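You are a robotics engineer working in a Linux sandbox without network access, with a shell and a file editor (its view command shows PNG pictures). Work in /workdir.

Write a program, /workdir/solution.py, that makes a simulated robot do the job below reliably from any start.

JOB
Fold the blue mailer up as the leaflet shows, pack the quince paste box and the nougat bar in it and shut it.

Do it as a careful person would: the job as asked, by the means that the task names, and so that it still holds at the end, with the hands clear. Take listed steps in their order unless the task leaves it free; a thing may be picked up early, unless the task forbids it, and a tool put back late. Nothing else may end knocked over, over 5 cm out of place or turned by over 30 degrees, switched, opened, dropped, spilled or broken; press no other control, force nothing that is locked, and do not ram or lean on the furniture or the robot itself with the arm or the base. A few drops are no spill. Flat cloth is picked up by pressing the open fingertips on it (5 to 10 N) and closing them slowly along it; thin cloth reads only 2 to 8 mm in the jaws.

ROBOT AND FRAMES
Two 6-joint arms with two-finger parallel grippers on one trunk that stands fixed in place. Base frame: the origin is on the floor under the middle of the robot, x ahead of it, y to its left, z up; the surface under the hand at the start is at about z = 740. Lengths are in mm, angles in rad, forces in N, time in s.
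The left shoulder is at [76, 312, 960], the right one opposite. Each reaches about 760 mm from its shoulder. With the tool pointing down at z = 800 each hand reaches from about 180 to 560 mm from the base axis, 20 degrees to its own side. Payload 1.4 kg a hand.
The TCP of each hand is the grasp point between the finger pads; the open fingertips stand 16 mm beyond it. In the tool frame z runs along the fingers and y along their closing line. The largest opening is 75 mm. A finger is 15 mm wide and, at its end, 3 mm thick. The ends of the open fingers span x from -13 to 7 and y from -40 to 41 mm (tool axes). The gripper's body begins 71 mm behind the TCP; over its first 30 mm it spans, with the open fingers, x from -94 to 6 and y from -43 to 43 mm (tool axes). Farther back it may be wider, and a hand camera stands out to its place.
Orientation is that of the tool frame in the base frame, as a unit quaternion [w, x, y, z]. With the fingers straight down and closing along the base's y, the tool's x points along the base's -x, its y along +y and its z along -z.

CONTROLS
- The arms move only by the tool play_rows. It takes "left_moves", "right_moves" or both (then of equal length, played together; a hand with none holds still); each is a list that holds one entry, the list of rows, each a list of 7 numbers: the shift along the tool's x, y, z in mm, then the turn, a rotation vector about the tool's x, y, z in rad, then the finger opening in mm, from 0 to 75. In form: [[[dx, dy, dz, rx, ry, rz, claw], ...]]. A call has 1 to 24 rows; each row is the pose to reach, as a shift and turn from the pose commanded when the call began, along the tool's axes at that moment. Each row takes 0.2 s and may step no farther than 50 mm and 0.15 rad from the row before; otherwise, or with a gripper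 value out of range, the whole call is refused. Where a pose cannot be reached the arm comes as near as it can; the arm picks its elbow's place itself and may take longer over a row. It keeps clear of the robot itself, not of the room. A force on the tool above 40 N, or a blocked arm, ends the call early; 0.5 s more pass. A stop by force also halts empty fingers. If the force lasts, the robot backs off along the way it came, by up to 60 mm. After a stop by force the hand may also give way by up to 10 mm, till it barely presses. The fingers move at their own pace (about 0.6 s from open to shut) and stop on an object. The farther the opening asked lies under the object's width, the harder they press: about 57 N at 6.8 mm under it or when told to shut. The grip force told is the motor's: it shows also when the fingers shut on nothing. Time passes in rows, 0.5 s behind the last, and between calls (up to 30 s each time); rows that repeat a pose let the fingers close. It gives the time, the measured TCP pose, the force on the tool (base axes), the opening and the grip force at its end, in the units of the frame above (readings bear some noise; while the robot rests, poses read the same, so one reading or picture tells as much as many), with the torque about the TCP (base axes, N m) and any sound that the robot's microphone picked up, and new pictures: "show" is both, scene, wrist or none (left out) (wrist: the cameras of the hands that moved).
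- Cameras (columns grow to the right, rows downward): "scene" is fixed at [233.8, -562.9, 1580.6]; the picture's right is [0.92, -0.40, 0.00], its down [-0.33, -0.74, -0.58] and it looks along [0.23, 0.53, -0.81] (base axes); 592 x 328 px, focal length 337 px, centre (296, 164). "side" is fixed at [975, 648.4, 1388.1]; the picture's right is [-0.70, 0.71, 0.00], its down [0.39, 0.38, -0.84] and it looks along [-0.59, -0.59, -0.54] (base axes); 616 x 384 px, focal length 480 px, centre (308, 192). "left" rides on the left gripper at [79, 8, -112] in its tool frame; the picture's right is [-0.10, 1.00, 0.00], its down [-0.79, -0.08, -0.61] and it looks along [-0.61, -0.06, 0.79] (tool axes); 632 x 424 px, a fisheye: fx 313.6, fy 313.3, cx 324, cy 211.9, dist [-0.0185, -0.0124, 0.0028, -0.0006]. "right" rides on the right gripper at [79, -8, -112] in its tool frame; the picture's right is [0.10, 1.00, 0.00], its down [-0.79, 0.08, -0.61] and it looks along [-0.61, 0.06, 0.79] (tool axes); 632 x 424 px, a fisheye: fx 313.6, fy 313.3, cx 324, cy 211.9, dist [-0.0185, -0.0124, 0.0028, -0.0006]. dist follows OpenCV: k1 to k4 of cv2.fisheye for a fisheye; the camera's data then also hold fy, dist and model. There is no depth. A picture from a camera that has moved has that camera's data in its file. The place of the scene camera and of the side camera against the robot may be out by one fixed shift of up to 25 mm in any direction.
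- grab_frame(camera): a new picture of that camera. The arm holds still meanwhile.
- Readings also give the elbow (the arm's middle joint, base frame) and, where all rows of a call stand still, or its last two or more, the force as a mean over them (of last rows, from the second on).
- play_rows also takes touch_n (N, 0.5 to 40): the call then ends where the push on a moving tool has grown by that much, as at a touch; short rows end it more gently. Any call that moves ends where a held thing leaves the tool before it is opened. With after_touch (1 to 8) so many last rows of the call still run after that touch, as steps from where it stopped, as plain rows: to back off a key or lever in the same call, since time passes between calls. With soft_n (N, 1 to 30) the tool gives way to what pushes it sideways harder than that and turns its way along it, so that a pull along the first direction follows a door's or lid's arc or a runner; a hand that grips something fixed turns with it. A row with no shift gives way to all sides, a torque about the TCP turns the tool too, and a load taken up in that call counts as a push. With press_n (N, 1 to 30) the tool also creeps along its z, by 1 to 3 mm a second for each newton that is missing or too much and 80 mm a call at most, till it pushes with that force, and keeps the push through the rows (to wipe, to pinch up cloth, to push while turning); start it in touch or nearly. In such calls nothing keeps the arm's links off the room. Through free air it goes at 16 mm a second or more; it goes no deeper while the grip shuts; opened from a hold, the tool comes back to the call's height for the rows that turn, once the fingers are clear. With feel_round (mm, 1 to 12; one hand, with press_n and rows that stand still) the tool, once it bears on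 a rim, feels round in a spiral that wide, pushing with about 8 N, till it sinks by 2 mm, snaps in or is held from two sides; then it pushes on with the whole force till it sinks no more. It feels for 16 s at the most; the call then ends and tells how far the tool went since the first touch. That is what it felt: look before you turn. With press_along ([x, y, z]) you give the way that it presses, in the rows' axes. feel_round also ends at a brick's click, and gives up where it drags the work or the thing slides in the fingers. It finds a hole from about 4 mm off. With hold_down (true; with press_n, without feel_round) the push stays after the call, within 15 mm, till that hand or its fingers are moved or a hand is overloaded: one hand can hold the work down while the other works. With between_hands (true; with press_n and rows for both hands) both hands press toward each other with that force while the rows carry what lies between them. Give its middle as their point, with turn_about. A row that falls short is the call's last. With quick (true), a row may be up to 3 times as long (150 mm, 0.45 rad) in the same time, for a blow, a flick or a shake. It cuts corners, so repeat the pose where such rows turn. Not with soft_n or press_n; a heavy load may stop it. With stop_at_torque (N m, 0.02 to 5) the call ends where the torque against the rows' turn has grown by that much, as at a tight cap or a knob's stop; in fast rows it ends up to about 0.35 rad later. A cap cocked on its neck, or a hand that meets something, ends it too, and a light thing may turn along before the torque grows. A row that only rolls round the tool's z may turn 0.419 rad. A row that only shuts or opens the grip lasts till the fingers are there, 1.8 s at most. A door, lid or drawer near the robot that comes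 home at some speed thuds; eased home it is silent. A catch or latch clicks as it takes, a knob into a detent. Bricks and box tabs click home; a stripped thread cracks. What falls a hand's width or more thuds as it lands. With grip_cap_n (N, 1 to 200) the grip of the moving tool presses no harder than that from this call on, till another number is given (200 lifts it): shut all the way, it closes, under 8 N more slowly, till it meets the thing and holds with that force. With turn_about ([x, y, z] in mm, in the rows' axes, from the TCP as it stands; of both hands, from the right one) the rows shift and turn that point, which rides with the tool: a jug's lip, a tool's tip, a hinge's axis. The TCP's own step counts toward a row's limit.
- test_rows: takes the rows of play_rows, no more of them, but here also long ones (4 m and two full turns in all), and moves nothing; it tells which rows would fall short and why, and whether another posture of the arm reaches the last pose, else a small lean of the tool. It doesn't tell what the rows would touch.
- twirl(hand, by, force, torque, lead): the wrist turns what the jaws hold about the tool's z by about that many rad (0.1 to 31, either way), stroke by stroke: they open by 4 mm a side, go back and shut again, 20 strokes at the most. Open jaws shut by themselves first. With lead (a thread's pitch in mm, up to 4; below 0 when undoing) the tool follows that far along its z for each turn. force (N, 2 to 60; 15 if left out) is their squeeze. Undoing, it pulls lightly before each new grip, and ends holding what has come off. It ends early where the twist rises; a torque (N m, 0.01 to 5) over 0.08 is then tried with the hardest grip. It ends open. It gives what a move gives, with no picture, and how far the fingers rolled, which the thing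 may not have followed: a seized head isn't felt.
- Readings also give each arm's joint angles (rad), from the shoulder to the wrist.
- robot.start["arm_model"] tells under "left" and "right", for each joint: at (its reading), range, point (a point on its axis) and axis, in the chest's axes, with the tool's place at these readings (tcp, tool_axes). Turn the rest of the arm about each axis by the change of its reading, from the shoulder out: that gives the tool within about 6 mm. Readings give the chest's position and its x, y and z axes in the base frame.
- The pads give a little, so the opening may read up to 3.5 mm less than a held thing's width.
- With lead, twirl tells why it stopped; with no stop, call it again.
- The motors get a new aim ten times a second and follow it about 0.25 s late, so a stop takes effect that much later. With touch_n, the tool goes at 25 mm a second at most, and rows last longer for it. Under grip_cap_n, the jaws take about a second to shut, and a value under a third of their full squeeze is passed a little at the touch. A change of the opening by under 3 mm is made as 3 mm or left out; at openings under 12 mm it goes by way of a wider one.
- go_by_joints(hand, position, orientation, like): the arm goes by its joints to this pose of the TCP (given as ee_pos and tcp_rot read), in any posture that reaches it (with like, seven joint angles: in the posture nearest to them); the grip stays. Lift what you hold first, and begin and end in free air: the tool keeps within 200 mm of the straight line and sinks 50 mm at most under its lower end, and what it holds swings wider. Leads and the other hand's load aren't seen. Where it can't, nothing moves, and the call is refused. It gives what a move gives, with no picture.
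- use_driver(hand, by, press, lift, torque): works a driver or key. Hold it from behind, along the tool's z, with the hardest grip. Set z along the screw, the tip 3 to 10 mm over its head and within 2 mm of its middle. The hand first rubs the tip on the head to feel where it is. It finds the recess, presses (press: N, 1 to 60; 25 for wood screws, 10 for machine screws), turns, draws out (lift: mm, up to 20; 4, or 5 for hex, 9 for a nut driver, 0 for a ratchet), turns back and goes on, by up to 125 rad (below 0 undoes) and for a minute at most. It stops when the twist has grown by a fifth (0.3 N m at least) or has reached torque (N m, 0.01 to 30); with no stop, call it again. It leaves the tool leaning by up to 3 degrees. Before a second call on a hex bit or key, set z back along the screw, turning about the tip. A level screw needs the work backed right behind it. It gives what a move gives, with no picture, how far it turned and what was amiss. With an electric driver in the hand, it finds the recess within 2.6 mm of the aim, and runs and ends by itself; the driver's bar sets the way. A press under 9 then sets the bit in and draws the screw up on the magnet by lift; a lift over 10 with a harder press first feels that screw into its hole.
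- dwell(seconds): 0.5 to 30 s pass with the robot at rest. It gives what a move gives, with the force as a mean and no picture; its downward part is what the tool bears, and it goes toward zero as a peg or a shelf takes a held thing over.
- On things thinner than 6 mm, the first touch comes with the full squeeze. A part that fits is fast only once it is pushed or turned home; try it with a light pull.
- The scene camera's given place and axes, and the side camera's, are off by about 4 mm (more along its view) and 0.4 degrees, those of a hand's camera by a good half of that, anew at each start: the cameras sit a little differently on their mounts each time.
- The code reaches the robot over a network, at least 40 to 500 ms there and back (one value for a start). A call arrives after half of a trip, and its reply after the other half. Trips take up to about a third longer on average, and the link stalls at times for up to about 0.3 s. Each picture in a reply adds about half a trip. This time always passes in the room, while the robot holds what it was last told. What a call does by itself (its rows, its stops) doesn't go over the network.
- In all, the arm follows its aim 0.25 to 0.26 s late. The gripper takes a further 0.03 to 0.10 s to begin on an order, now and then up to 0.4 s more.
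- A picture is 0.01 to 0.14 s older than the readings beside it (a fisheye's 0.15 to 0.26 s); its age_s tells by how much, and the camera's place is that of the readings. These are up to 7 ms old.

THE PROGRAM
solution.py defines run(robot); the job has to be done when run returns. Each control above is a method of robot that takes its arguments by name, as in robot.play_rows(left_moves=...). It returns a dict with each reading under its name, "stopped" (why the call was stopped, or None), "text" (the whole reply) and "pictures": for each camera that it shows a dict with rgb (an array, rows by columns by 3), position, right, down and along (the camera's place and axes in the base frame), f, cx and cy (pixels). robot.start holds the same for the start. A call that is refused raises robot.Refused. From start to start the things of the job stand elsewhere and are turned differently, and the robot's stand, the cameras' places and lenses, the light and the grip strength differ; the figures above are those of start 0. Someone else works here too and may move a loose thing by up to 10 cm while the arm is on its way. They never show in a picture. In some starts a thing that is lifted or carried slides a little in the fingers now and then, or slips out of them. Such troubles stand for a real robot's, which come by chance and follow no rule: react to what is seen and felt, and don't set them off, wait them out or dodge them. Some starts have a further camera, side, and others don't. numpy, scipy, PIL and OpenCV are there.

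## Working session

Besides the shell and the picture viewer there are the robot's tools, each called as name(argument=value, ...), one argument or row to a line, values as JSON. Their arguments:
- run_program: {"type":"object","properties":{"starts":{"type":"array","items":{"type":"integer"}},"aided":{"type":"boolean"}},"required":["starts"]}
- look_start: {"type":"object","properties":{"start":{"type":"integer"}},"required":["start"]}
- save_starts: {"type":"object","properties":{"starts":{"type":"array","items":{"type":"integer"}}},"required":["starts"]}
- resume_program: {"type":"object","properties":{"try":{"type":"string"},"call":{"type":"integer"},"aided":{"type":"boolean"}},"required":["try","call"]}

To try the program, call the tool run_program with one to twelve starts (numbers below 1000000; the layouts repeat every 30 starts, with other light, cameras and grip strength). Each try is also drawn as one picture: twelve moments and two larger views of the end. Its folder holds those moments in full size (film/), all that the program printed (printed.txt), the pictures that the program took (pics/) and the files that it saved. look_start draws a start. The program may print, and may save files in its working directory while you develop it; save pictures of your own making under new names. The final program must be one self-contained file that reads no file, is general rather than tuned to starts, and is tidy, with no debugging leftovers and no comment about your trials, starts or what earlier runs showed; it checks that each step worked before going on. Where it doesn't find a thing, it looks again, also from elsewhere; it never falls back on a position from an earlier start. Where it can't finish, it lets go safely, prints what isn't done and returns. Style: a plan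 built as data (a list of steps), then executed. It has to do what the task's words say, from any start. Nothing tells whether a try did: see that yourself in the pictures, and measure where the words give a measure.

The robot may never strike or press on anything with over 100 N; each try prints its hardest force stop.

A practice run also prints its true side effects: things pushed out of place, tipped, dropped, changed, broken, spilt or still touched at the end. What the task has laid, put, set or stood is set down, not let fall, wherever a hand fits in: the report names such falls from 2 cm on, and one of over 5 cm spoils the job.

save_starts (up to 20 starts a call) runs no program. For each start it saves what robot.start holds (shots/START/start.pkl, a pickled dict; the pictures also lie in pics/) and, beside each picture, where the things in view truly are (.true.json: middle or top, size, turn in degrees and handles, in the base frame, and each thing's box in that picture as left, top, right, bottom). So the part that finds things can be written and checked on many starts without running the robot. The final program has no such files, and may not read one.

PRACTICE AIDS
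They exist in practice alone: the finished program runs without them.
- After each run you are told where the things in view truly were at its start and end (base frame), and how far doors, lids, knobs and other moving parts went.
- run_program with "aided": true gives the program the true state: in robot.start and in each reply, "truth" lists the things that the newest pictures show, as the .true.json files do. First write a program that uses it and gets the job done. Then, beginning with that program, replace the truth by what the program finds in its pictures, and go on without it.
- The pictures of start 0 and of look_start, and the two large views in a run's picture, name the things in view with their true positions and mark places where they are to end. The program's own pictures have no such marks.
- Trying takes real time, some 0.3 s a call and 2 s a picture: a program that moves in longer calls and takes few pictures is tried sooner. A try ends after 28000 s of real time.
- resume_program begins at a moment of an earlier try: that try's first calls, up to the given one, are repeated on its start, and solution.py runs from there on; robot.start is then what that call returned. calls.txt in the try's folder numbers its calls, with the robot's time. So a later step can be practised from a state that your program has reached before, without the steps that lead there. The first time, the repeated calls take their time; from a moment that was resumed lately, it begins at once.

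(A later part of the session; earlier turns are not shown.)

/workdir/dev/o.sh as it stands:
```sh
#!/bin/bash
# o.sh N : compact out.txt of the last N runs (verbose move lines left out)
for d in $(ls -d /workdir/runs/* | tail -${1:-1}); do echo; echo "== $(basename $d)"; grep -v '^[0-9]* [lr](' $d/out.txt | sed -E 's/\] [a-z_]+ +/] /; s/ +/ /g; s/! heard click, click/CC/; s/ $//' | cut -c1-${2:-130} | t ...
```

run_program(
  starts=[47,33,51,35,45,31,34],
  aided=true,
)

```text
start 47: the program ran to its end; ended at 1991 s after 1017 calls; force stops 3, the hardest at 44 N; side effects: none; picture: runs/061_start47/film.png
truly, at the start (base frame, mm): blue mailer middle [484.0, 207.0, 741.0], turned -178.0 degrees; quince paste box middle [440.0, 415.0, 749.0], turned 44.0 degrees; blue mailer inside top [485.0, 203.0, 743.0], turned -178.0 degrees; nougat bar middle [232.0, 36.0, 748.0], turned -92.0 degrees; blue mailer right lid wing middle [381.0, 23.0, 741.0], turned to 0.0 degrees (shut 90.0, open 0.0); blue mailer right back ear middle [367.0, 113.0, 741.0], turned to 0.0 degrees (shut 90.0, open 0.0); blue mailer right inner wall middle [285.0, 199.0, 741.0], turned to 0.0 degrees (shut 90.0, open 0.0); blue mailer right front ear middle [360.0, 292.0, 741.0], turned to -0.0 degrees (shut 90.0, open 0.0); blue mailer right wall top middle [320.0, 201.0, 741.0], turned to 0.0 degrees (shut 90.0, open 0.0); blue mailer right outer wall middle [355.0, 202.0, 741.0], turned to -0.0 degrees (shut 90.0, open 0.0); blue mailer lid middle [492.0, 28.0, 741.0], turned to -0.0 degrees (shut 90.0, open 0.0); blue mailer tuck flap middle [495.0, -57.0, 741.0], turned to -0.0 degrees (shut 90.0, open 0.0); blue mailer back wall middle [488.0, 117.0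, 741.0], turned to -0.0 degrees (shut 90.0, open 0.0); blue mailer front wall middle [481.0, 297.0, 741.0], turned to 0.0 degrees (shut 90.0, open 0.0); blue mailer left lid wing middle [602.0, 32.0, 741.0], turned to 0.0 degrees (shut 90.0, open 0.0); blue mailer left back ear middle [609.0, 123.0, 741.0], turned to 0.0 degrees (shut 90.0, open 0.0)
truly, at the end (base frame, mm): blue mailer middle [473.0, -18.0, 741.0], turned -48.0 degrees; quince paste box middle [403.0, 458.0, 749.0], turned 28.0 degrees; blue mailer inside top [476.0, -15.0, 743.0], turned -48.0 degrees; nougat bar middle [450.0, 472.0, 767.0], turned -56.0 degrees; blue mailer left lid wing middle [439.0, 100.0, 862.0], turned to 1.4 degrees (shut 90.0, open 0.0); blue mailer left wall top middle [410.0, 53.0, 805.0], turned to 82.0 degrees (shut 90.0, open 0.0); blue mailer tuck flap middle [507.0, 12.0, 946.0], turned to 0.1 degrees (shut 90.0, open 0.0); blue mailer left back ear middle [434.0, 75.0, 772.0], turned to 89.5 degrees (shut 90.0, open 0.0); blue mailer front wall middle [429.0, -57.0, 773.0], turned to 90.5 degrees (shut 90.0, open 0.0); blue mailer left outer wall middle [407.0, 56.0, 773.0], turned to 89.6 degrees (shut 90.0, open 0.0); blue mailer right front ear middle [512.0, -110.0, 771.0], turned to 89.5 degrees (shut 90.0, open 0.0); blue mailer right wall top middle [536.0, -89.0, 805.0], turned to 81.1 degrees (shut 90.0, open 0.0); blue mailer left inner wall middle [412.0, 51.0, 774.0], turned to 97.3 degrees (shut 90.0, open 0.0); blue mailer lid middle [513.0, 18.0, 862.0], turned to 6.2 degrees (shut 90.0, open 0.0); blue mailer left front ear middle [385.0, 32.0, 771.0], turned to 89.5 degrees (shut 90.0, open 0.0); blue mailer right lid wing middle [587.0, -64.0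, 862.0], turned to -2.2 degrees (shut 90.0, open 0.0)
truly, parts that move: blue mailer right lid wing turns from 90 (shut) to 0 (open) degrees: 0 at the start, -24.9 to 32.3 on the way, -2.2 at the end; blue mailer right back ear turns from 90 (shut) to 0 (open) degrees: 0 at the start, -20.6 to 154.4 on the way, 89.5 at the end; blue mailer right inner wall turns from 90 (shut) to 0 (open) degrees: 0 at the start, 0 to 99.5 on the way, 98.2 at the end; blue mailer right front ear turns from 90 (shut) to 0 (open) degrees: -0 at the start, -27.8 to 157 on the way, 89.5 at the end; blue mailer right wall top turns from 90 (shut) to 0 (open) degrees: 0 at the start, 0 to 98.3 on the way, 81.1 at the end; blue mailer right outer wall turns from 90 (shut) to 0 (open) degrees: -0 at the start, -0 to 90.4 on the way, 89.6 at the end; blue mailer lid turns from 90 (shut) to 0 (open) degrees: -0 at the start, -0 to 18.3 on the way, 6.2 at the end; blue mailer tuck flap turns from 90 (shut) to 0 (open) degrees: -0 at the start, -0 to 0.1 on the way, 0.1 at the end

start 33: the program ran to its end; ended at 1758 s after 952 calls; force stops 0; side effects: none; picture: runs/061_start33/film.png
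truly, at the start (base frame, mm): blue mailer middle [446.0, 126.0, 741.0], turned -119.0 degrees; quince paste box middle [703.0, 348.0, 749.0], turned 107.0 degrees; blue mailer inside top [449.0, 124.0, 743.0], turned -119.0 degrees; nougat bar middle [488.0, -286.0, 748.0], turned 19.0 degrees; blue mailer right inner wall middle [350.0, -49.0, 741.0], turned to 0.0 degrees (shut 90.0, open 0.0); blue mailer right wall top middle [367.0, -19.0, 741.0], turned to 0.0 degrees (shut 90.0, open 0.0); blue mailer right outer wall middle [383.0, 12.0, 741.0], turned to -0.0 degrees (shut 90.0, open 0.0); blue mailer right front ear middle [309.0, 63.0, 741.0], turned to -0.0 degrees (shut 90.0, open 0.0); blue mailer right back ear middle [466.0, -23.0, 741.0], turned to 0.0 degrees (shut 90.0, open 0.0); blue mailer right lid wing middle [551.0, -57.0, 741.0], turned to 0.0 degrees (shut 90.0, open 0.0); blue mailer front wall middle [367.0, 169.0, 741.0], turned to 0.0 degrees (shut 90.0, open 0.0); blue mailer back wall middle [525.0, 83.0, 741.0], turned to -0.0 degrees (shut 90.0, open 0.0); blue mailer lid middle [603.0, 40.0, 741.0], turned to -0.0 degrees (shut 90.0, open 0.0); blue mailer left front ear middle [426.0, 275.0, 741.0], turned to -0.0 degrees (shut 90.0, open 0.0); blue mailer tuck flap middle [678.0, -1.0, 741.0], turned to -0.0 degrees (shut 90.0, open 0.0); blue mailer left outer wall middle [508.0, 240.0, 741.0], turned to -0.0 degrees (shut 90.0, open 0.0)
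truly, at the end (base frame, mm): blue mailer middle [596.0, -101.0, 741.0], turned -36.0 degrees; quince paste box middle [576.0, -98.0, 752.0], turned -36.0 degrees; blue mailer inside top [598.0, -98.0, 743.0], turned -36.0 degrees; nougat bar middle [620.0, -76.0, 761.0], turned 144.0 degrees; blue mailer tuck flap middle [578.0, -127.0, 898.0], turned to 62.6 degrees (shut 90.0, open 0.0); blue mailer left lid wing middle [530.0, -45.0, 841.0], turned to 91.4 degrees (shut 90.0, open 0.0); blue mailer front wall middle [562.0, -149.0, 773.0], turned to 90.4 degrees (shut 90.0, open 0.0); blue mailer left front ear middle [500.0, -72.0, 772.0], turned to 89.5 degrees (shut 90.0, open 0.0); blue mailer left wall top middle [519.0, -46.0, 805.0], turned to 82.0 degrees (shut 90.0, open 0.0); blue mailer lid middle [612.0, -79.0, 853.0], turned to 32.4 degrees (shut 90.0, open 0.0); blue mailer left inner wall middle [522.0, -48.0, 774.0], turned to 97.3 degrees (shut 90.0, open 0.0); blue mailer left outer wall middle [516.0, -44.0, 773.0], turned to 89.6 degrees (shut 90.0, open 0.0); blue mailer right lid wing middle [672.0, -147.0, 841.0], turned to 86.9 degrees (shut 90.0, open 0.0); blue mailer left back ear middle [538.0, -19.0, 772.0], turned to 89.5 degrees (shut 90.0, open 0.0); blue mailer right front ear middle [654.0, -183.0, 772.0], turned to 89.5 degrees (shut 90.0, open 0.0); blue mailer right wall top middle [673.0, -157.0, 805.0], turned to 80.9 degrees (shut 90.0, open 0.0)
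truly, parts that move: blue mailer right inner wall turns from 90 (shut) to 0 (open) degrees: 0 at the start, 0 to 103 on the way, 98.4 at the end; blue mailer right wall top turns from 90 (shut) to 0 (open) degrees: 0 at the start, 0 to 99.7 on the way, 80.9 at the end; blue mailer right outer wall turns from 90 (shut) to 0 (open) degrees: -0 at the start, -0 to 90.4 on the way, 89.6 at the end; blue mailer right front ear turns from 90 (shut) to 0 (open) degrees: -0 at the start, -27.8 to 156.8 on the way, 89.5 at the end; blue mailer right back ear turns from 90 (shut) to 0 (open) degrees: 0 at the start, -23.6 to 153.4 on the way, 89.5 at the end; blue mailer right lid wing turns from 90 (shut) to 0 (open) degrees: 0 at the start, -31.5 to 145.7 on the way, 86.9 at the end; blue mailer front wall turns from 90 (shut) to 0 (open) degrees: 0 at the start, 0 to 148.3 on the way, 90.4 at the end; blue mailer back wall turns from 90 (shut) to 0 (open) degrees: -0 at the start, -0.3 to 146.1 on the way, 90.4 at the end

start 51: the program ran to its end; ended at 2012 s after 936 calls; force stops 0; side effects: none; picture: runs/061_start51/film.png
truly, at the start (base frame, mm): blue mailer middle [379.0, 64.0, 741.0], turned -89.0 degrees; quince paste box middle [605.0, 323.0, 749.0], turned 151.0 degrees; blue mailer inside top [383.0, 64.0, 743.0], turned -89.0 degrees; nougat bar middle [626.0, -172.0, 748.0], turned 110.0 degrees; blue mailer left inner wall middle [374.0, 263.0, 741.0], turned to 0.0 degrees (shut 90.0, open 0.0); blue mailer right inner wall middle [384.0, -135.0, 741.0], turned to 0.0 degrees (shut 90.0, open 0.0); blue mailer left wall top middle [375.0, 229.0, 741.0], turned to 0.0 degrees (shut 90.0, open 0.0); blue mailer left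 front ear middle [287.0, 183.0, 741.0], turned to -0.0 degrees (shut 90.0, open 0.0); blue mailer right wall top middle [383.0, -101.0, 741.0], turned to 0.0 degrees (shut 90.0, open 0.0); blue mailer left outer wall middle [376.0, 194.0, 741.0], turned to -0.0 degrees (shut 90.0, open 0.0); blue mailer right front ear middle [293.0, -59.0, 741.0], turned to -0.0 degrees (shut 90.0, open 0.0); blue mailer right outer wall middle [382.0, -66.0, 741.0], turned to -0.0 degrees (shut 90.0, open 0.0)
truly, at the end (base frame, mm): blue mailer middle [568.0, -88.0, 741.0], turned -35.0 degrees; quince paste box middle [557.0, -88.0, 752.0], turned 145.0 degrees; nougat bar middle [599.0, -65.0, 762.0], turned -35.0 degrees; blue mailer tuck flap middle [550.0, -113.0, 895.0], turned to 68.9 degrees (shut 90.0, open 0.0); blue mailer left lid wing middle [501.0, -32.0, 841.0], turned to 91.5 degrees (shut 90.0, open 0.0); blue mailer front wall middle [535.0, -136.0, 773.0], turned to 90.4 degrees (shut 90.0, open 0.0); blue mailer left front ear middle [471.0, -60.0, 771.0], turned to 89.5 degrees (shut 90.0, open 0.0); blue mailer left wall top middle [490.0, -33.0, 805.0], turned to 82.3 degrees (shut 90.0, open 0.0); blue mailer lid middle [584.0, -65.0, 853.0], turned to 32.2 degrees (shut 90.0, open 0.0); blue mailer left inner wall middle [493.0, -36.0, 774.0], turned to 97.0 degrees (shut 90.0, open 0.0); blue mailer left outer wall middle [487.0, -32.0, 773.0], turned to 89.6 degrees (shut 90.0, open 0.0); blue mailer right lid wing middle [645.0, -132.0, 841.0], turned to 86.2 degrees (shut 90.0, open 0.0); blue mailer right front ear middle [628.0, -168.0, 771.0], turned to 89.5 degrees (shut 90.0, open 0.0); blue mailer right wall top middle [646.0, -142.0, 805.0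], turned to 80.9 degrees (shut 90.0, open 0.0); blue mailer left back ear middle [508.0, -7.0, 771.0], turned to 89.5 degrees (shut 90.0, open 0.0); blue mailer right inner wall middle [643.0, -140.0, 775.0], turned to 98.4 degrees (shut 90.0, open 0.0)
truly, parts that move: blue mailer left inner wall turns from 90 (shut) to 0 (open) degrees: 0 at the start, 0 to 103 on the way, 97 at the end; blue mailer right inner wall turns from 90 (shut) to 0 (open) degrees: 0 at the start, 0 to 105 on the way, 98.4 at the end; blue mailer left wall top turns from 90 (shut) to 0 (open) degrees: 0 at the start, 0 to 99.2 on the way, 82.3 at the end; blue mailer left front ear turns from 90 (shut) to 0 (open) degrees: -0 at the start, -27.8 to 155.7 on the way, 89.5 at the end; blue mailer right wall top turns from 90 (shut) to 0 (open) degrees: 0 at the start, 0 to 99.7 on the way, 80.9 at the end; blue mailer left outer wall turns from 90 (shut) to 0 (open) degrees: -0 at the start, -0 to 90.5 on the way, 89.6 at the end; blue mailer right front ear turns from 90 (shut) to 0 (open) degrees: -0 at the start, -27.8 to 155.4 on the way, 89.5 at the end; blue mailer right outer wall turns from 90 (shut) to 0 (open) degrees: -0 at the start, -0 to 90.4 on the way, 89.6 at the end

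start 35: the program ran to its end; ended at 1915 s after 904 calls; force stops 0; side effects: none; picture: runs/061_start35/film.png
truly, at the start (base frame, mm): blue mailer middle [432.0, -64.0, 741.0], turned -61.0 degrees; quince paste box middle [590.0, 311.0, 749.0], turned 98.0 degrees; blue mailer inside top [436.0, -62.0, 743.0], turned -61.0 degrees; nougat bar middle [522.0, -364.0, 748.0], turned -65.0 degrees; blue mailer front wall middle [353.0, -107.0, 741.0], turned to 0.0 degrees (shut 90.0, open 0.0); blue mailer right front ear middle [412.0, -213.0, 741.0], turned to -0.0 degrees (shut 90.0, open 0.0); blue mailer left front ear middle [296.0, 0.0, 741.0], turned to -0.0 degrees (shut 90.0, open 0.0); blue mailer right outer wall middle [494.0, -178.0, 741.0], turned to -0.0 degrees (shut 90.0, open 0.0); blue mailer left outer wall middle [370.0, 50.0, 741.0], turned to -0.0 degrees (shut 90.0, open 0.0); blue mailer right wall top middle [511.0, -209.0, 741.0], turned to 0.0 degrees (shut 90.0, open 0.0); blue mailer left wall top middle [354.0, 81.0, 741.0], turned to 0.0 degrees (shut 90.0, open 0.0); blue mailer right inner wall middle [527.0, -239.0, 741.0], turned to 0.0 degrees (shut 90.0, open 0.0); blue mailer back wall middle [512.0, -21.0, 741.0], turned to -0.0 degrees (shut 90.0, open 0.0); blue mailer left inner wall middle [337.0, 111.0, 741.0], turned to 0.0 degrees (shut 90.0, open 0.0); blue mailer right back ear middle [569.0, -128.0, 741.0], turned to 0.0 degrees (shut 90.0, open 0.0); blue mailer left back ear middle [453.0, 85.0, 741.0], turned to 0.0 degrees (shut 90.0, open 0.0)
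truly, at the end (base frame, mm): blue mailer middle [454.0, -2.0, 741.0], turned -58.0 degrees; blue mailer inside top [458.0, 0.0, 743.0], turned -58.0 degrees; nougat bar middle [467.0, -10.0, 770.0], turned 118.0 degrees; blue mailer left wall top middle [404.0, 79.0, 805.0], turned to 82.4 degrees (shut 90.0, open 0.0); blue mailer left back ear middle [432.0, 95.0, 771.0], turned to 89.5 degrees (shut 90.0, open 0.0); blue mailer left outer wall middle [402.0, 82.0, 773.0], turned to 89.6 degrees (shut 90.0, open 0.0); blue mailer left lid wing middle [409.0, 72.0, 779.0], turned to 90.2 degrees (shut 90.0, open 0.0); blue mailer left inner wall middle [406.0, 75.0, 774.0], turned to 96.8 degrees (shut 90.0, open 0.0); blue mailer left front ear middle [376.0, 61.0, 772.0], turned to 89.5 degrees (shut 90.0, open 0.0); blue mailer right wall top middle [504.0, -83.0, 805.0], turned to 81.5 degrees (shut 90.0, open 0.0); blue mailer right front ear middle [476.0, -101.0, 772.0], turned to 89.5 degrees (shut 90.0, open 0.0); blue mailer right lid wing middle [500.0, -75.0, 779.0], turned to 92.8 degrees (shut 90.0, open 0.0); blue mailer right outer wall middle [506.0, -86.0, 773.0], turned to 89.6 degrees (shut 90.0, open 0.0); blue mailer front wall middle [404.0, -34.0, 773.0], turned to 89.2 degrees (shut 90.0, open 0.0); blue mailer right inner wall middle [502.0, -80.0, 775.0], turned to 97.8 degrees (shut 90.0, open 0.0); blue mailer tuck flap middle [406.0, -32.0, 772.0], turned to 88.5 degrees (shut 90.0, open 0.0)
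truly, parts that move: blue mailer front wall turns from 90 (shut) to 0 (open) degrees: 0 at the start, 0 to 148.3 on the way, 89.2 at the end; blue mailer right front ear turns from 90 (shut) to 0 (open) degrees: -0 at the start, -27.8 to 157.6 on the way, 89.5 at the end; blue mailer left front ear turns from 90 (shut) to 0 (open) degrees: -0 at the start, -27.8 to 160.1 on the way, 89.5 at the end; blue mailer right outer wall turns from 90 (shut) to 0 (open) degrees: -0 at the start, -0 to 90.4 on the way, 89.6 at the end; blue mailer left outer wall turns from 90 (shut) to 0 (open) degrees: -0 at the start, -0 to 90.5 on the way, 89.6 at the end; blue mailer right wall top turns from 90 (shut) to 0 (open) degrees: 0 at the start, 0 to 99.6 on the way, 81.5 at the end; blue mailer left wall top turns from 90 (shut) to 0 (open) degrees: 0 at the start, 0 to 99.1 on the way, 82.4 at the end; blue mailer right inner wall turns from 90 (shut) to 0 (open) degrees: 0 at the start, 0 to 101.9 on the way, 97.8 at the end

start 45: the program ran to its end; ended at 961 s after 512 calls; force stops 0; side effects: none; picture: runs/061_start45/film.png
truly, at the start (base frame, mm): blue mailer middle [357.0, -80.0, 741.0], turned 29.0 degrees; quince paste box middle [548.0, 297.0, 749.0], turned 90.0 degrees; blue mailer inside top [355.0, -77.0, 743.0], turned 29.0 degrees; nougat bar middle [489.0, -389.0, 748.0], turned 1.0 degrees; blue mailer lid middle [270.0, 77.0, 741.0], turned to -0.0 degrees (shut 90.0, open 0.0); blue mailer right lid wing middle [367.0, 131.0, 741.0], turned to 0.0 degrees (shut 90.0, open 0.0); blue mailer tuck flap middle [230.0, 152.0, 741.0], turned to -0.0 degrees (shut 90.0, open 0.0); blue mailer back wall middle [313.0,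 -1.0, 741.0], turned to -0.0 degrees (shut 90.0, open 0.0); blue mailer right back ear middle [420.0, 56.0, 741.0], turned to 0.0 degrees (shut 90.0, open 0.0); blue mailer left front ear middle [293.0, -217.0, 741.0], turned to -0.0 degrees (shut 90.0, open 0.0); blue mailer left lid wing middle [173.0, 25.0, 741.0], turned to 0.0 degrees (shut 90.0, open 0.0); blue mailer front wall middle [400.0, -159.0, 741.0], turned to 0.0 degrees (shut 90.0, open 0.0); blue mailer left outer wall middle [242.0, -143.0, 741.0], turned to -0.0 degrees (shut 90.0, open 0.0); blue mailer left wall top middle [212.0, -159.0, 741.0], turned to -0.0 degrees (shut 90.0, open 0.0); blue mailer left back ear middle [207.0, -60.0, 741.0], turned to 0.0 degrees (shut 90.0, open 0.0); blue mailer right outer wall middle [471.0, -18.0, 741.0], turned to -0.0 degrees (shut 90.0, open 0.0)
truly, at the end (base frame, mm): blue mailer middle [378.0, -53.0, 742.0], turned -127.0 degrees; quince paste box middle [368.0, 452.0, 749.0], turned 91.0 degrees; blue mailer inside top [381.0, -56.0, 743.0], turned -127.0 degrees; nougat bar middle [381.0, -435.0, 748.0], turned 2.0 degrees; blue mailer right back ear middle [375.0, -204.0, 742.0], turned to 0.0 degrees (shut 90.0, open 0.0); blue mailer right inner wall middle [256.0, -211.0, 742.0], turned to -0.0 degrees (shut 90.0, open 0.0); blue mailer right wall top middle [277.0, -184.0, 742.0], turned to 0.0 degrees (shut 90.0, open 0.0); blue mailer right lid wing middle [453.0, -250.0, 742.0], turned to 0.1 degrees (shut 90.0, open 0.0); blue mailer right outer wall middle [299.0, -156.0, 742.0], turned to 0.0 degrees (shut 90.0, open 0.0); blue mailer left front ear middle [381.0, 97.0, 742.0], turned to 0.0 degrees (shut 90.0, open 0.0); blue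 mailer back wall middle [450.0, -108.0, 742.0], turned to -0.0 degrees (shut 90.0, open 0.0); blue mailer right front ear middle [233.0, -95.0, 742.0], turned to 0.0 degrees (shut 90.0, open 0.0); blue mailer lid middle [520.0, -162.0, 742.0], turned to 0.0 degrees (shut 90.0, open 0.0); blue mailer left inner wall middle [499.0, 105.0, 742.0], turned to 0.0 degrees (shut 90.0, open 0.0); blue mailer left wall top middle [478.0, 78.0, 742.0], turned to 0.1 degrees (shut 90.0, open 0.0); blue mailer tuck flap middle [588.0, -214.0, 742.0], turned to -0.0 degrees (shut 90.0, open 0.0)
truly, parts that move: blue mailer lid turns from 90 (shut) to 0 (open) degrees: -0 at the start, -0 to -0 on the way, 0 at the end; blue mailer right lid wing turns from 90 (shut) to 0 (open) degrees: 0 at the start, 0 to 0.1 on the way, 0.1 at the end; blue mailer tuck flap turns from 90 (shut) to 0 (open) degrees: -0 at the start, -0 to -0 on the way, -0 at the end; blue mailer back wall turns from 90 (shut) to 0 (open) degrees: -0 at the start, -0 to -0 on the way, -0 at the end; blue mailer right back ear turns from 90 (shut) to 0 (open) degrees: 0 at the start, 0 to 0.1 on the way, 0 at the end; blue mailer left front ear turns from 90 (shut) to 0 (open) degrees: -0 at the start, -0 to -0 on the way, 0 at the end; blue mailer left lid wing turns from 90 (shut) to 0 (open) degrees: 0 at the start, 0 to 0.1 on the way, 0.1 at the end; blue mailer front wall turns from 90 (shut) to 0 (open) degrees: 0 at the start, 0 to 0 on the way, -0 at the end

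start 31: the program ran to its end; ended at 951 s after 512 calls; force stops 0; side effects: none; picture: runs/061_start31/film.png
truly, at the start (base frame, mm): blue mailer middle [333.0, -92.0, 741.0], turned 155.0 degrees; quince paste box middle [546.0, 231.0, 749.0], turned 92.0 degrees; blue mailer inside top [331.0, -96.0, 743.0], turned 155.0 degrees; nougat bar middle [397.0, -467.0, 748.0], turned -118.0 degrees; blue mailer left lid wing middle [359.0, -302.0, 741.0], turned to 0.0 degrees (shut 90.0, open 0.0); blue mailer right front ear middle [260.0, 39.0, 741.0], turned to -0.0 degrees (shut 90.0, open 0.0); blue mailer lid middle [259.0, -255.0, 741.0], turned to -0.0 degrees (shut 90.0, open 0.0); blue mailer front wall middle [371.0, -10.0, 741.0], turned to 0.0 degrees (shut 90.0, open 0.0); blue mailer left back ear middle [406.0, -224.0, 741.0], turned to 0.0 degrees (shut 90.0, open 0.0); blue mailer tuck flap middle [223.0, -333.0, 741.0], turned to -0.0 degrees (shut 90.0, open 0.0); blue mailer back wall middle [295.0, -175.0, 741.0], turned to -0.0 degrees (shut 90.0, open 0.0); blue mailer right outer wall middle [215.0, -38.0, 741.0], turned to -0.0 degrees (shut 90.0, open 0.0); blue mailer right wall top middle [183.0, -24.0, 741.0], turned to -0.0 degrees (shut 90.0, open 0.0); blue mailer right inner wall middle [152.0, -9.0, 741.0], turned to -0.0 degrees (shut 90.0, open 0.0); blue mailer right lid wing middle [158.0, -210.0, 741.0], turned to 0.0 degrees (shut 90.0, open 0.0); blue mailer left outer wall middle [451.0, -146.0, 741.0], turned to -0.0 degrees (shut 90.0, open 0.0)
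truly, at the end (base frame, mm): blue mailer middle [382.0, -60.0, 742.0], turned -129.0 degrees; quince paste box middle [385.0, 439.0, 749.0], turned 90.0 degrees; blue mailer inside top [385.0, -63.0, 743.0], turned -129.0 degrees; nougat bar middle [386.0, -438.0, 748.0], turned -120.0 degrees; blue mailer right back ear middle [375.0, -211.0, 742.0], turned to 0.1 degrees (shut 90.0, open 0.0); blue mailer right inner wall middle [257.0, -215.0, 742.0], turned to -0.0 degrees (shut 90.0, open 0.0); blue mailer right wall top middle [278.0, -188.0, 742.0], turned to 0.0 degrees (shut 90.0, open 0.0); blue mailer right lid wing middle [453.0, -259.0, 742.0], turned to 0.1 degrees (shut 90.0, open 0.0); blue mailer right outer wall middle [300.0, -161.0, 742.0], turned to 0.0 degrees (shut 90.0, open 0.0); blue mailer left front ear middle [389.0, 90.0, 742.0], turned to 0.0 degrees (shut 90.0, open 0.0); blue mailer back wall middle [452.0, -117.0, 742.0], turned to -0.0 degrees (shut 90.0, open 0.0); blue mailer lid middle [521.0, -173.0, 742.0], turned to 0.0 degrees (shut 90.0, open 0.0); blue mailer right front ear middle [236.0, -98.0, 742.0], turned to 0.0 degrees (shut 90.0, open 0.0); blue mailer left inner wall middle [507.0, 95.0, 742.0], turned to -0.0 degrees (shut 90.0, open 0.0); blue mailer left wall top middle [485.0, 68.0, 742.0], turned to -0.0 degrees (shut 90.0, open 0.0); blue mailer tuck flap middle [588.0, -226.0, 742.0], turned to -0.0 degrees (shut 90.0, open 0.0)
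truly, parts that move: blue mailer left lid wing turns from 90 (shut) to 0 (open) degrees: 0 at the start, 0 to 0.1 on the way, 0.1 at the end; blue mailer right front ear turns from 90 (shut) to 0 (open) degrees: -0 at the start, -0 to -0 on the way, 0 at the end; blue mailer lid turns from 90 (shut) to 0 (open) degrees: -0 at the start, -0 to -0 on the way, 0 at the end; blue mailer front wall turns from 90 (shut) to 0 (open) degrees: 0 at the start, 0 to 0 on the way, -0 at the end; blue mailer left back ear turns from 90 (shut) to 0 (open) degrees: 0 at the start, 0 to 0 on the way, 0 at the end; blue mailer tuck flap turns from 90 (shut) to 0 (open) degrees: -0 at the start, -0 to -0 on the way, -0 at the end; blue mailer back wall turns from 90 (shut) to 0 (open) degrees: -0 at the start, -0 to -0 on the way, -0 at the end; blue mailer right outer wall turns from 90 (shut) to 0 (open) degrees: -0 at the start, -0 to -0 on the way, 0 at the end

start 34: the program ran to its end; ended at 1756 s after 874 calls; force stops 1, the hardest at 40 N; side effects: none; picture: runs/061_start34/film.png
truly, at the start (base frame, mm): blue mailer middle [436.0, 46.0, 741.0], turned -62.0 degrees; quince paste box middle [482.0, 404.0, 749.0], turned 97.0 degrees; blue mailer inside top [440.0, 48.0, 743.0], turned -62.0 degrees; nougat bar middle [464.0, -362.0, 748.0], turned 47.0 degrees; blue mailer left inner wall middle [342.0, 221.0, 741.0], turned to 0.0 degrees (shut 90.0, open 0.0); blue mailer left wall top middle [358.0, 191.0, 741.0], turned to 0.0 degrees (shut 90.0, open 0.0); blue mailer left outer wall middle [374.0, 161.0, 741.0], turned to -0.0 degrees (shut 90.0, open 0.0); blue mailer left front ear middle [300.0, 110.0, 741.0], turned to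 -0.0 degrees (shut 90.0, open 0.0); blue mailer left back ear middle [457.0, 195.0, 741.0], turned to 0.0 degrees (shut 90.0, open 0.0); blue mailer right front ear middle [416.0, -103.0, 741.0], turned to -0.0 degrees (shut 90.0, open 0.0); blue mailer front wall middle [357.0, 3.0, 741.0], turned to 0.0 degrees (shut 90.0, open 0.0); blue mailer left lid wing middle [542.0, 229.0, 741.0], turned to 0.0 degrees (shut 90.0, open 0.0); blue mailer back wall middle [516.0, 89.0, 741.0], turned to -0.0 degrees (shut 90.0, open 0.0); blue mailer right outer wall middle [498.0, -68.0, 741.0], turned to -0.0 degrees (shut 90.0, open 0.0); blue mailer right wall top middle [515.0, -99.0, 741.0], turned to 0.0 degrees (shut 90.0, open 0.0); blue mailer right inner wall middle [531.0, -129.0, 741.0], turned to 0.0 degrees (shut 90.0, open 0.0)
truly, at the end (base frame, mm): blue mailer middle [618.0, -107.0, 741.0], turned -49.0 degrees; quince paste box middle [604.0, -100.0, 752.0], turned -52.0 degrees; blue mailer inside top [621.0, -105.0, 743.0], turned -49.0 degrees; nougat bar middle [624.0, -117.0, 770.0], turned -53.0 degrees; blue mailer tuck flap middle [604.0, -119.0, 908.0], turned to 66.5 degrees (shut 90.0, open 0.0); blue mailer front wall middle [573.0, -146.0, 773.0], turned to 90.4 degrees (shut 90.0, open 0.0); blue mailer left lid wing middle [572.0, -35.0, 847.0], turned to 95.4 degrees (shut 90.0, open 0.0); blue mailer left front ear middle [531.0, -57.0, 772.0], turned to 89.5 degrees (shut 90.0, open 0.0); blue mailer left wall top middle [556.0, -35.0, 805.0], turned to 81.9 degrees (shut 90.0, open 0.0); blue mailer lid middle [644.0, -85.0, 857.0], turned to 24.4 degrees (shut 90.0, open 0.0); blue mailer left inner wall middle [558.0, -38.0, 774.0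], turned to 97.4 degrees (shut 90.0, open 0.0); blue mailer right lid wing middle [685.0, -166.0, 847.0], turned to 86.9 degrees (shut 90.0, open 0.0); blue mailer left outer wall middle [553.0, -33.0, 773.0], turned to 89.6 degrees (shut 90.0, open 0.0); blue mailer right wall top middle [680.0, -179.0, 805.0], turned to 81.1 degrees (shut 90.0, open 0.0); blue mailer right inner wall middle [677.0, -177.0, 775.0], turned to 98.2 degrees (shut 90.0, open 0.0); blue mailer left back ear middle [580.0, -14.0, 771.0], turned to 89.5 degrees (shut 90.0, open 0.0)
truly, parts that move: blue mailer left inner wall turns from 90 (shut) to 0 (open) degrees: 0 at the start, 0 to 110.2 on the way, 97.4 at the end; blue mailer left wall top turns from 90 (shut) to 0 (open) degrees: 0 at the start, 0 to 99.3 on the way, 81.9 at the end; blue mailer left outer wall turns from 90 (shut) to 0 (open) degrees: -0 at the start, -0 to 90.5 on the way, 89.6 at the end; blue mailer left front ear turns from 90 (shut) to 0 (open) degrees: -0 at the start, -28.5 to 156.2 on the way, 89.5 at the end; blue mailer left back ear turns from 90 (shut) to 0 (open) degrees: 0 at the start, -22.3 to 155.7 on the way, 89.5 at the end; blue mailer right front ear turns from 90 (shut) to 0 (open) degrees: -0 at the start, -28.5 to 157.9 on the way, 89.5 at the end; blue mailer front wall turns from 90 (shut) to 0 (open) degrees: 0 at the start, 0 to 148.5 on the way, 90.4 at the end; blue mailer left lid wing turns from 90 (shut) to 0 (open) degrees: 0 at the start, 0 to 160.4 on the way, 95.4 at the end
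```

```bash
cd /workdir/dev; ./o.sh 7
```

```text
== 061_start31
54 [0] misfit 1.6 3.2 err (1.9,1.2,0.1);73 [1];94 [2];115 [3];119 ROOM -2 right (15,0,158,5,63,-56) (256,-203,785);124 ROOM -2 right (15,8,160,-5,63,-56) (256,-203,760);245 lay the blank out: the blank does not come to its station;377 lay the blank out: the blank does not come to its station;509 lay the blank out: the blank does not come to its station;512 [4] FAILED;512 t=950 real=1406;
== 061_start33
54 [0] misfit 1.9 3.4 err (-6.9,7.5,1.1);75 [1];101 ROOM -7 left (13,75,14,91,95,-98) (590,360,859);103 quince err (10,-5,0);104 ROOM -7 left (13,75,14,91,95,-98) (590,360,859);120 [2];142 [3];171 [4];238 [5] misfit 2.3 4.7 err (-0.2,0.4,-0.1);309 [6] F35;310 ROOM 0 right (70,47,81,49,128,15) (288,58,822);330 [7] lfe-13 F88 rfe-13;370 ROOM -1 right (51,15,149,-33,79,-74) (315,0,829);373 look (1,1,0) rbe-0/-9;394 [8] lbe-11 B86 rbe-11 rW-8;484 look (2,0,0) L-5/1;484 [9] B80 rbe89 rW-4;512 [10] rfe92;550 [11] lbe95 B65;578 look (1,-1,0) F81/89;578 [12] lfe92;604 CC;612 [13] lfe90 lO90 lT80 lI99 lbe90 B88;647 CC;655 [14] rfe90 rI99 rO90 rT80;707 [15] F90;720 look (-1,4,0);753 [16] B90;789 [17];830 look (2,3,0) rW96/87;830 [18];863 [19];906 ! stopped the held thing;915 ROOM -4 left (4,84,20,92,146,16) (516,200,830);932 shut the lid: the mailer does not lie still;941 ROOM -6 left (-43,75,14,76,89,-1) (459,-64,847);944 shut the lid: the mailer is not seen as it should be;945 ROOM 1 left (-43,72,20,73,89,-1) (456,-64,846);946 ROOM -7 left (-43,68,14,83,89,-1) (443,-53,909);947 ROOM -7 left (-43,68,14,83,89,-1) (443,-53,909);952 [20] FAILED;952 t=1758 real=2847;
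== 061_start34
44 bad sighting right;54 [0] misfit 2.7 11.1 err (6.6,11.7,1.7);75 [1];96 [2];115 [3];144 [4];211 [5] misfit 3.2 10.7 err (1.0,-0.8,-0.4);281 [6] F36;302 [7] lfe-14 rfe-14 F89;342 ROOM 0 right (50,15,147,-31,75,-78) (315,5,829);345 look (2,-3,0) rbe0/-9;366 [8] lbe-10 B86 rbe-10 rW-5;403 [9] B64 rbe87;431 [10] rfe93;474 [11] lbe92 B68;498 look (-1,-1,0) F82/89;498 [12] lfe92;521 ! stopped the held thing;525 CC;533 [13] lI99 lT80 lO90 lbe90 lfe90 B88;564 CC;572 [14] rfe90 rI99 rT80 rO90 rbe90;624 [15];672 [16];708 [17];749 look (0,3,0) rW98/87;749 [18];763 ROOM -7 left (-8,92,14,71,148,-4) (537,86,778);782 [19];819 ! stopped the force on t;819 shut the lid: the move ended early: stopped in row 3 (right hand): the force on the tool passed its limit at 40 N (the reading;821 ! stopped the held thing;829 ROOM -8 left (3,86,14,95,147,18) (521,195,833);838 look (0,1,0) T63/70;846 shut the lid: the mailer does not lie still;855 ROOM -8 left (-43,76,14,76,89,2) (458,-70,847);858 look (1,0,0) T63/71;859 ROOM -33 left (-43,77,14,74,88,-4) (499,-107,847);863 ROOM -44 left (-43,83,14,69,88,-4) (526,-125,792);864 ROOM -44 left (-43,83,14,69,88,-4) (526,-125,792);865 ROOM -44 left (-43,83,14,69,88,-4) (526,-125,792);866 ROOM -44 left (-43,83,14,69,88,-4) (526,-125,792);866 shut the lid: the fingers do not have the front wall;867 ROOM -6 left (-42,84,14,69,88,-4) (467,-64,769);868 ROOM -6 left (-42,84,14,69,88,-4) (467,-64,769);874 [20] FAILED;874 t=1755 real=2770;
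== 061_start35
54 [0] misfit 1.6 2.8 err (-1.2,5.8,0.9);75 [1];77 ROOM -7 left (7,74,14,92,90,-92) (584,320,860);80 ROOM -7 left (7,74,14,92,90,-92) (584,320,860);96 [2];117 [3];146 [4];213 [5] misfit 2.7 4.9 err (0.6,0.4,-0.2);284 [6] F36;305 [7] rfe-13 F89 lfe-13;348 look (-1,-1,0) rbe1/-9;369 [8] lbe-11 rbe-11 B86 rW-4;406 [9] rbe90 B64;434 look (1,0,0) rfe0/93 F82/90;458 [10] rfe94 F90;501 [11] lbe93;505 look (1,-4,1);525 look (-1,-2,0) lfe0/94;549 [12] lfe95;575 CC;583 [13] lI99 lT80 lbe90 lO90 lfe90 B88;614 CC;622 [14] rfe90 rO90 rT81 rI99;674 [15];725 [16] lI97 B90;761 [17];827 [18];860 [19];876 ! stopped the held thing;884 ! stopped the held thing;899 ROOM -1 left (2,81,25,89,146,17) (513,188,833);904 look (0,-1,0) T74/88;904 [20];904 END;904 t=1914 real=3105;
== 061_start45
43 ROOM 1 right (14,4,155,-13,58,35) (289,-128,828);54 [0] misfit 2.1 3.6 err (5.1,-7.3,-1.3);75 [1];96 [2];102 nougat err (9,4,0);115 [3];245 lay the blank out: the blank does not come to its station;377 lay the blank out: the blank does not come to its station;509 lay the blank out: the blank does not come to its station;512 [4] FAILED;512 t=961 real=1422;
== 061_start47
54 [0] misfit 2.5 3.4 err (-4.8,-3.7,-0.3);73 [1];92 [2];102 ROOM 1 left (-52,29,116,32,109,38) (230,31,785);103 ROOM 1 left (-52,32,117,27,109,38) (230,31,762);104 ROOM 1 left (-52,31,117,28,109,38) (230,31,766);105 ROOM 1 left (-52,30,117,30,109,38) (230,31,774);109 nougat err (10,-15,-1);111 [3];192 [4];260 [5] misfit 2.6 4.4 err (0.3,-0.6,-0.1);472 [6] F36;493 [7] rfe-13 F88 lfe-13;533 ROOM 0 right (49,15,148,-31,73,-79) (314,4,829);536 look (-1,1,0) rbe1/-7 rW-30/-24;557 [8] rbe-9 B87 rW-2 L7 lbe-9;594 [9] rbe90 B67;618 [10] rfe93;661 [11] lbe90;685 [12] lfe92;711 CC;719 [13] B88 lfe90 lO90 lT80 lI99;751 CC;751 ! stopped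 the held thing;752 ! stopped the held thing;761 [14] rfe90 rO90 rT81 rI98;778 look (0,-4,0);797 pack the quince paste box: the fingers missed the quince paste box;850 ! stopped the force on t;850 pack the quince paste box: the move ended early: stopped in row 2 (left hand): the force on the tool passed its limit at 40 N ;891 ! stopped the force on t;891 pack the quince paste box: the move ended early: stopped in row 2 (left hand): the force on the tool passed its limit at 44 N ;928 ! stopped the force on t;928 pack the quince paste box: the move ended early: stopped in row 2 (left hand): the force on the tool passed its limit at 40 N ;969 pack the quince paste box: the fingers missed the quince paste box;1009 pack the quince paste box: the fingers missed the quince paste box;1017 [15] FAILED F90;1017 t=1990 real=2800;
== 061_start51
53 [0] misfit 1.8 4.1 err (-3.2,-2.5,-0.5);74 [1];87 ! stopped the held thing;88 set the quince paste box aside: the quince paste box slipped out of the fingers;128 ! stopped the held thing;129 set the quince paste box aside: the quince paste box slipped out of the fingers;175 [2];190 ! stopped the held thing;197 [3];239 [4];306 [5] misfit 2.5 4.8 err (-0.0,-0.0,-0.0);353 [6] F36;374 [7] lfe-13 F89 rfe-13;417 look (1,2,0) rbe0/-11;438 [8] lbe-11 B86 rbe-11 rW-11;475 [9] B68 rbe91;503 look (1,0,0) F79/90;503 [10] rfe92;520 look (4,-2,1);541 [11] lbe94 B65;565 [12] lfe92;591 CC;599 [13] lI99 lT80 lO90 lfe90 lbe90 B88;634 CC;642 [14] rI99 rT80 rO90 rfe90;692 [15];740 [16] F90;776 [17];817 look (1,2,0) rW99/86;817 [18];850 [19];890 ! stopped the held thing;899 ROOM 0 left (3,80,28,88,146,17) (511,192,833);908 shut the lid: the mailer is not seen as it should be;928 shut the lid: the mailer does not lie still;936 [20] FAILED;936 t=2010 real=3079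;
```

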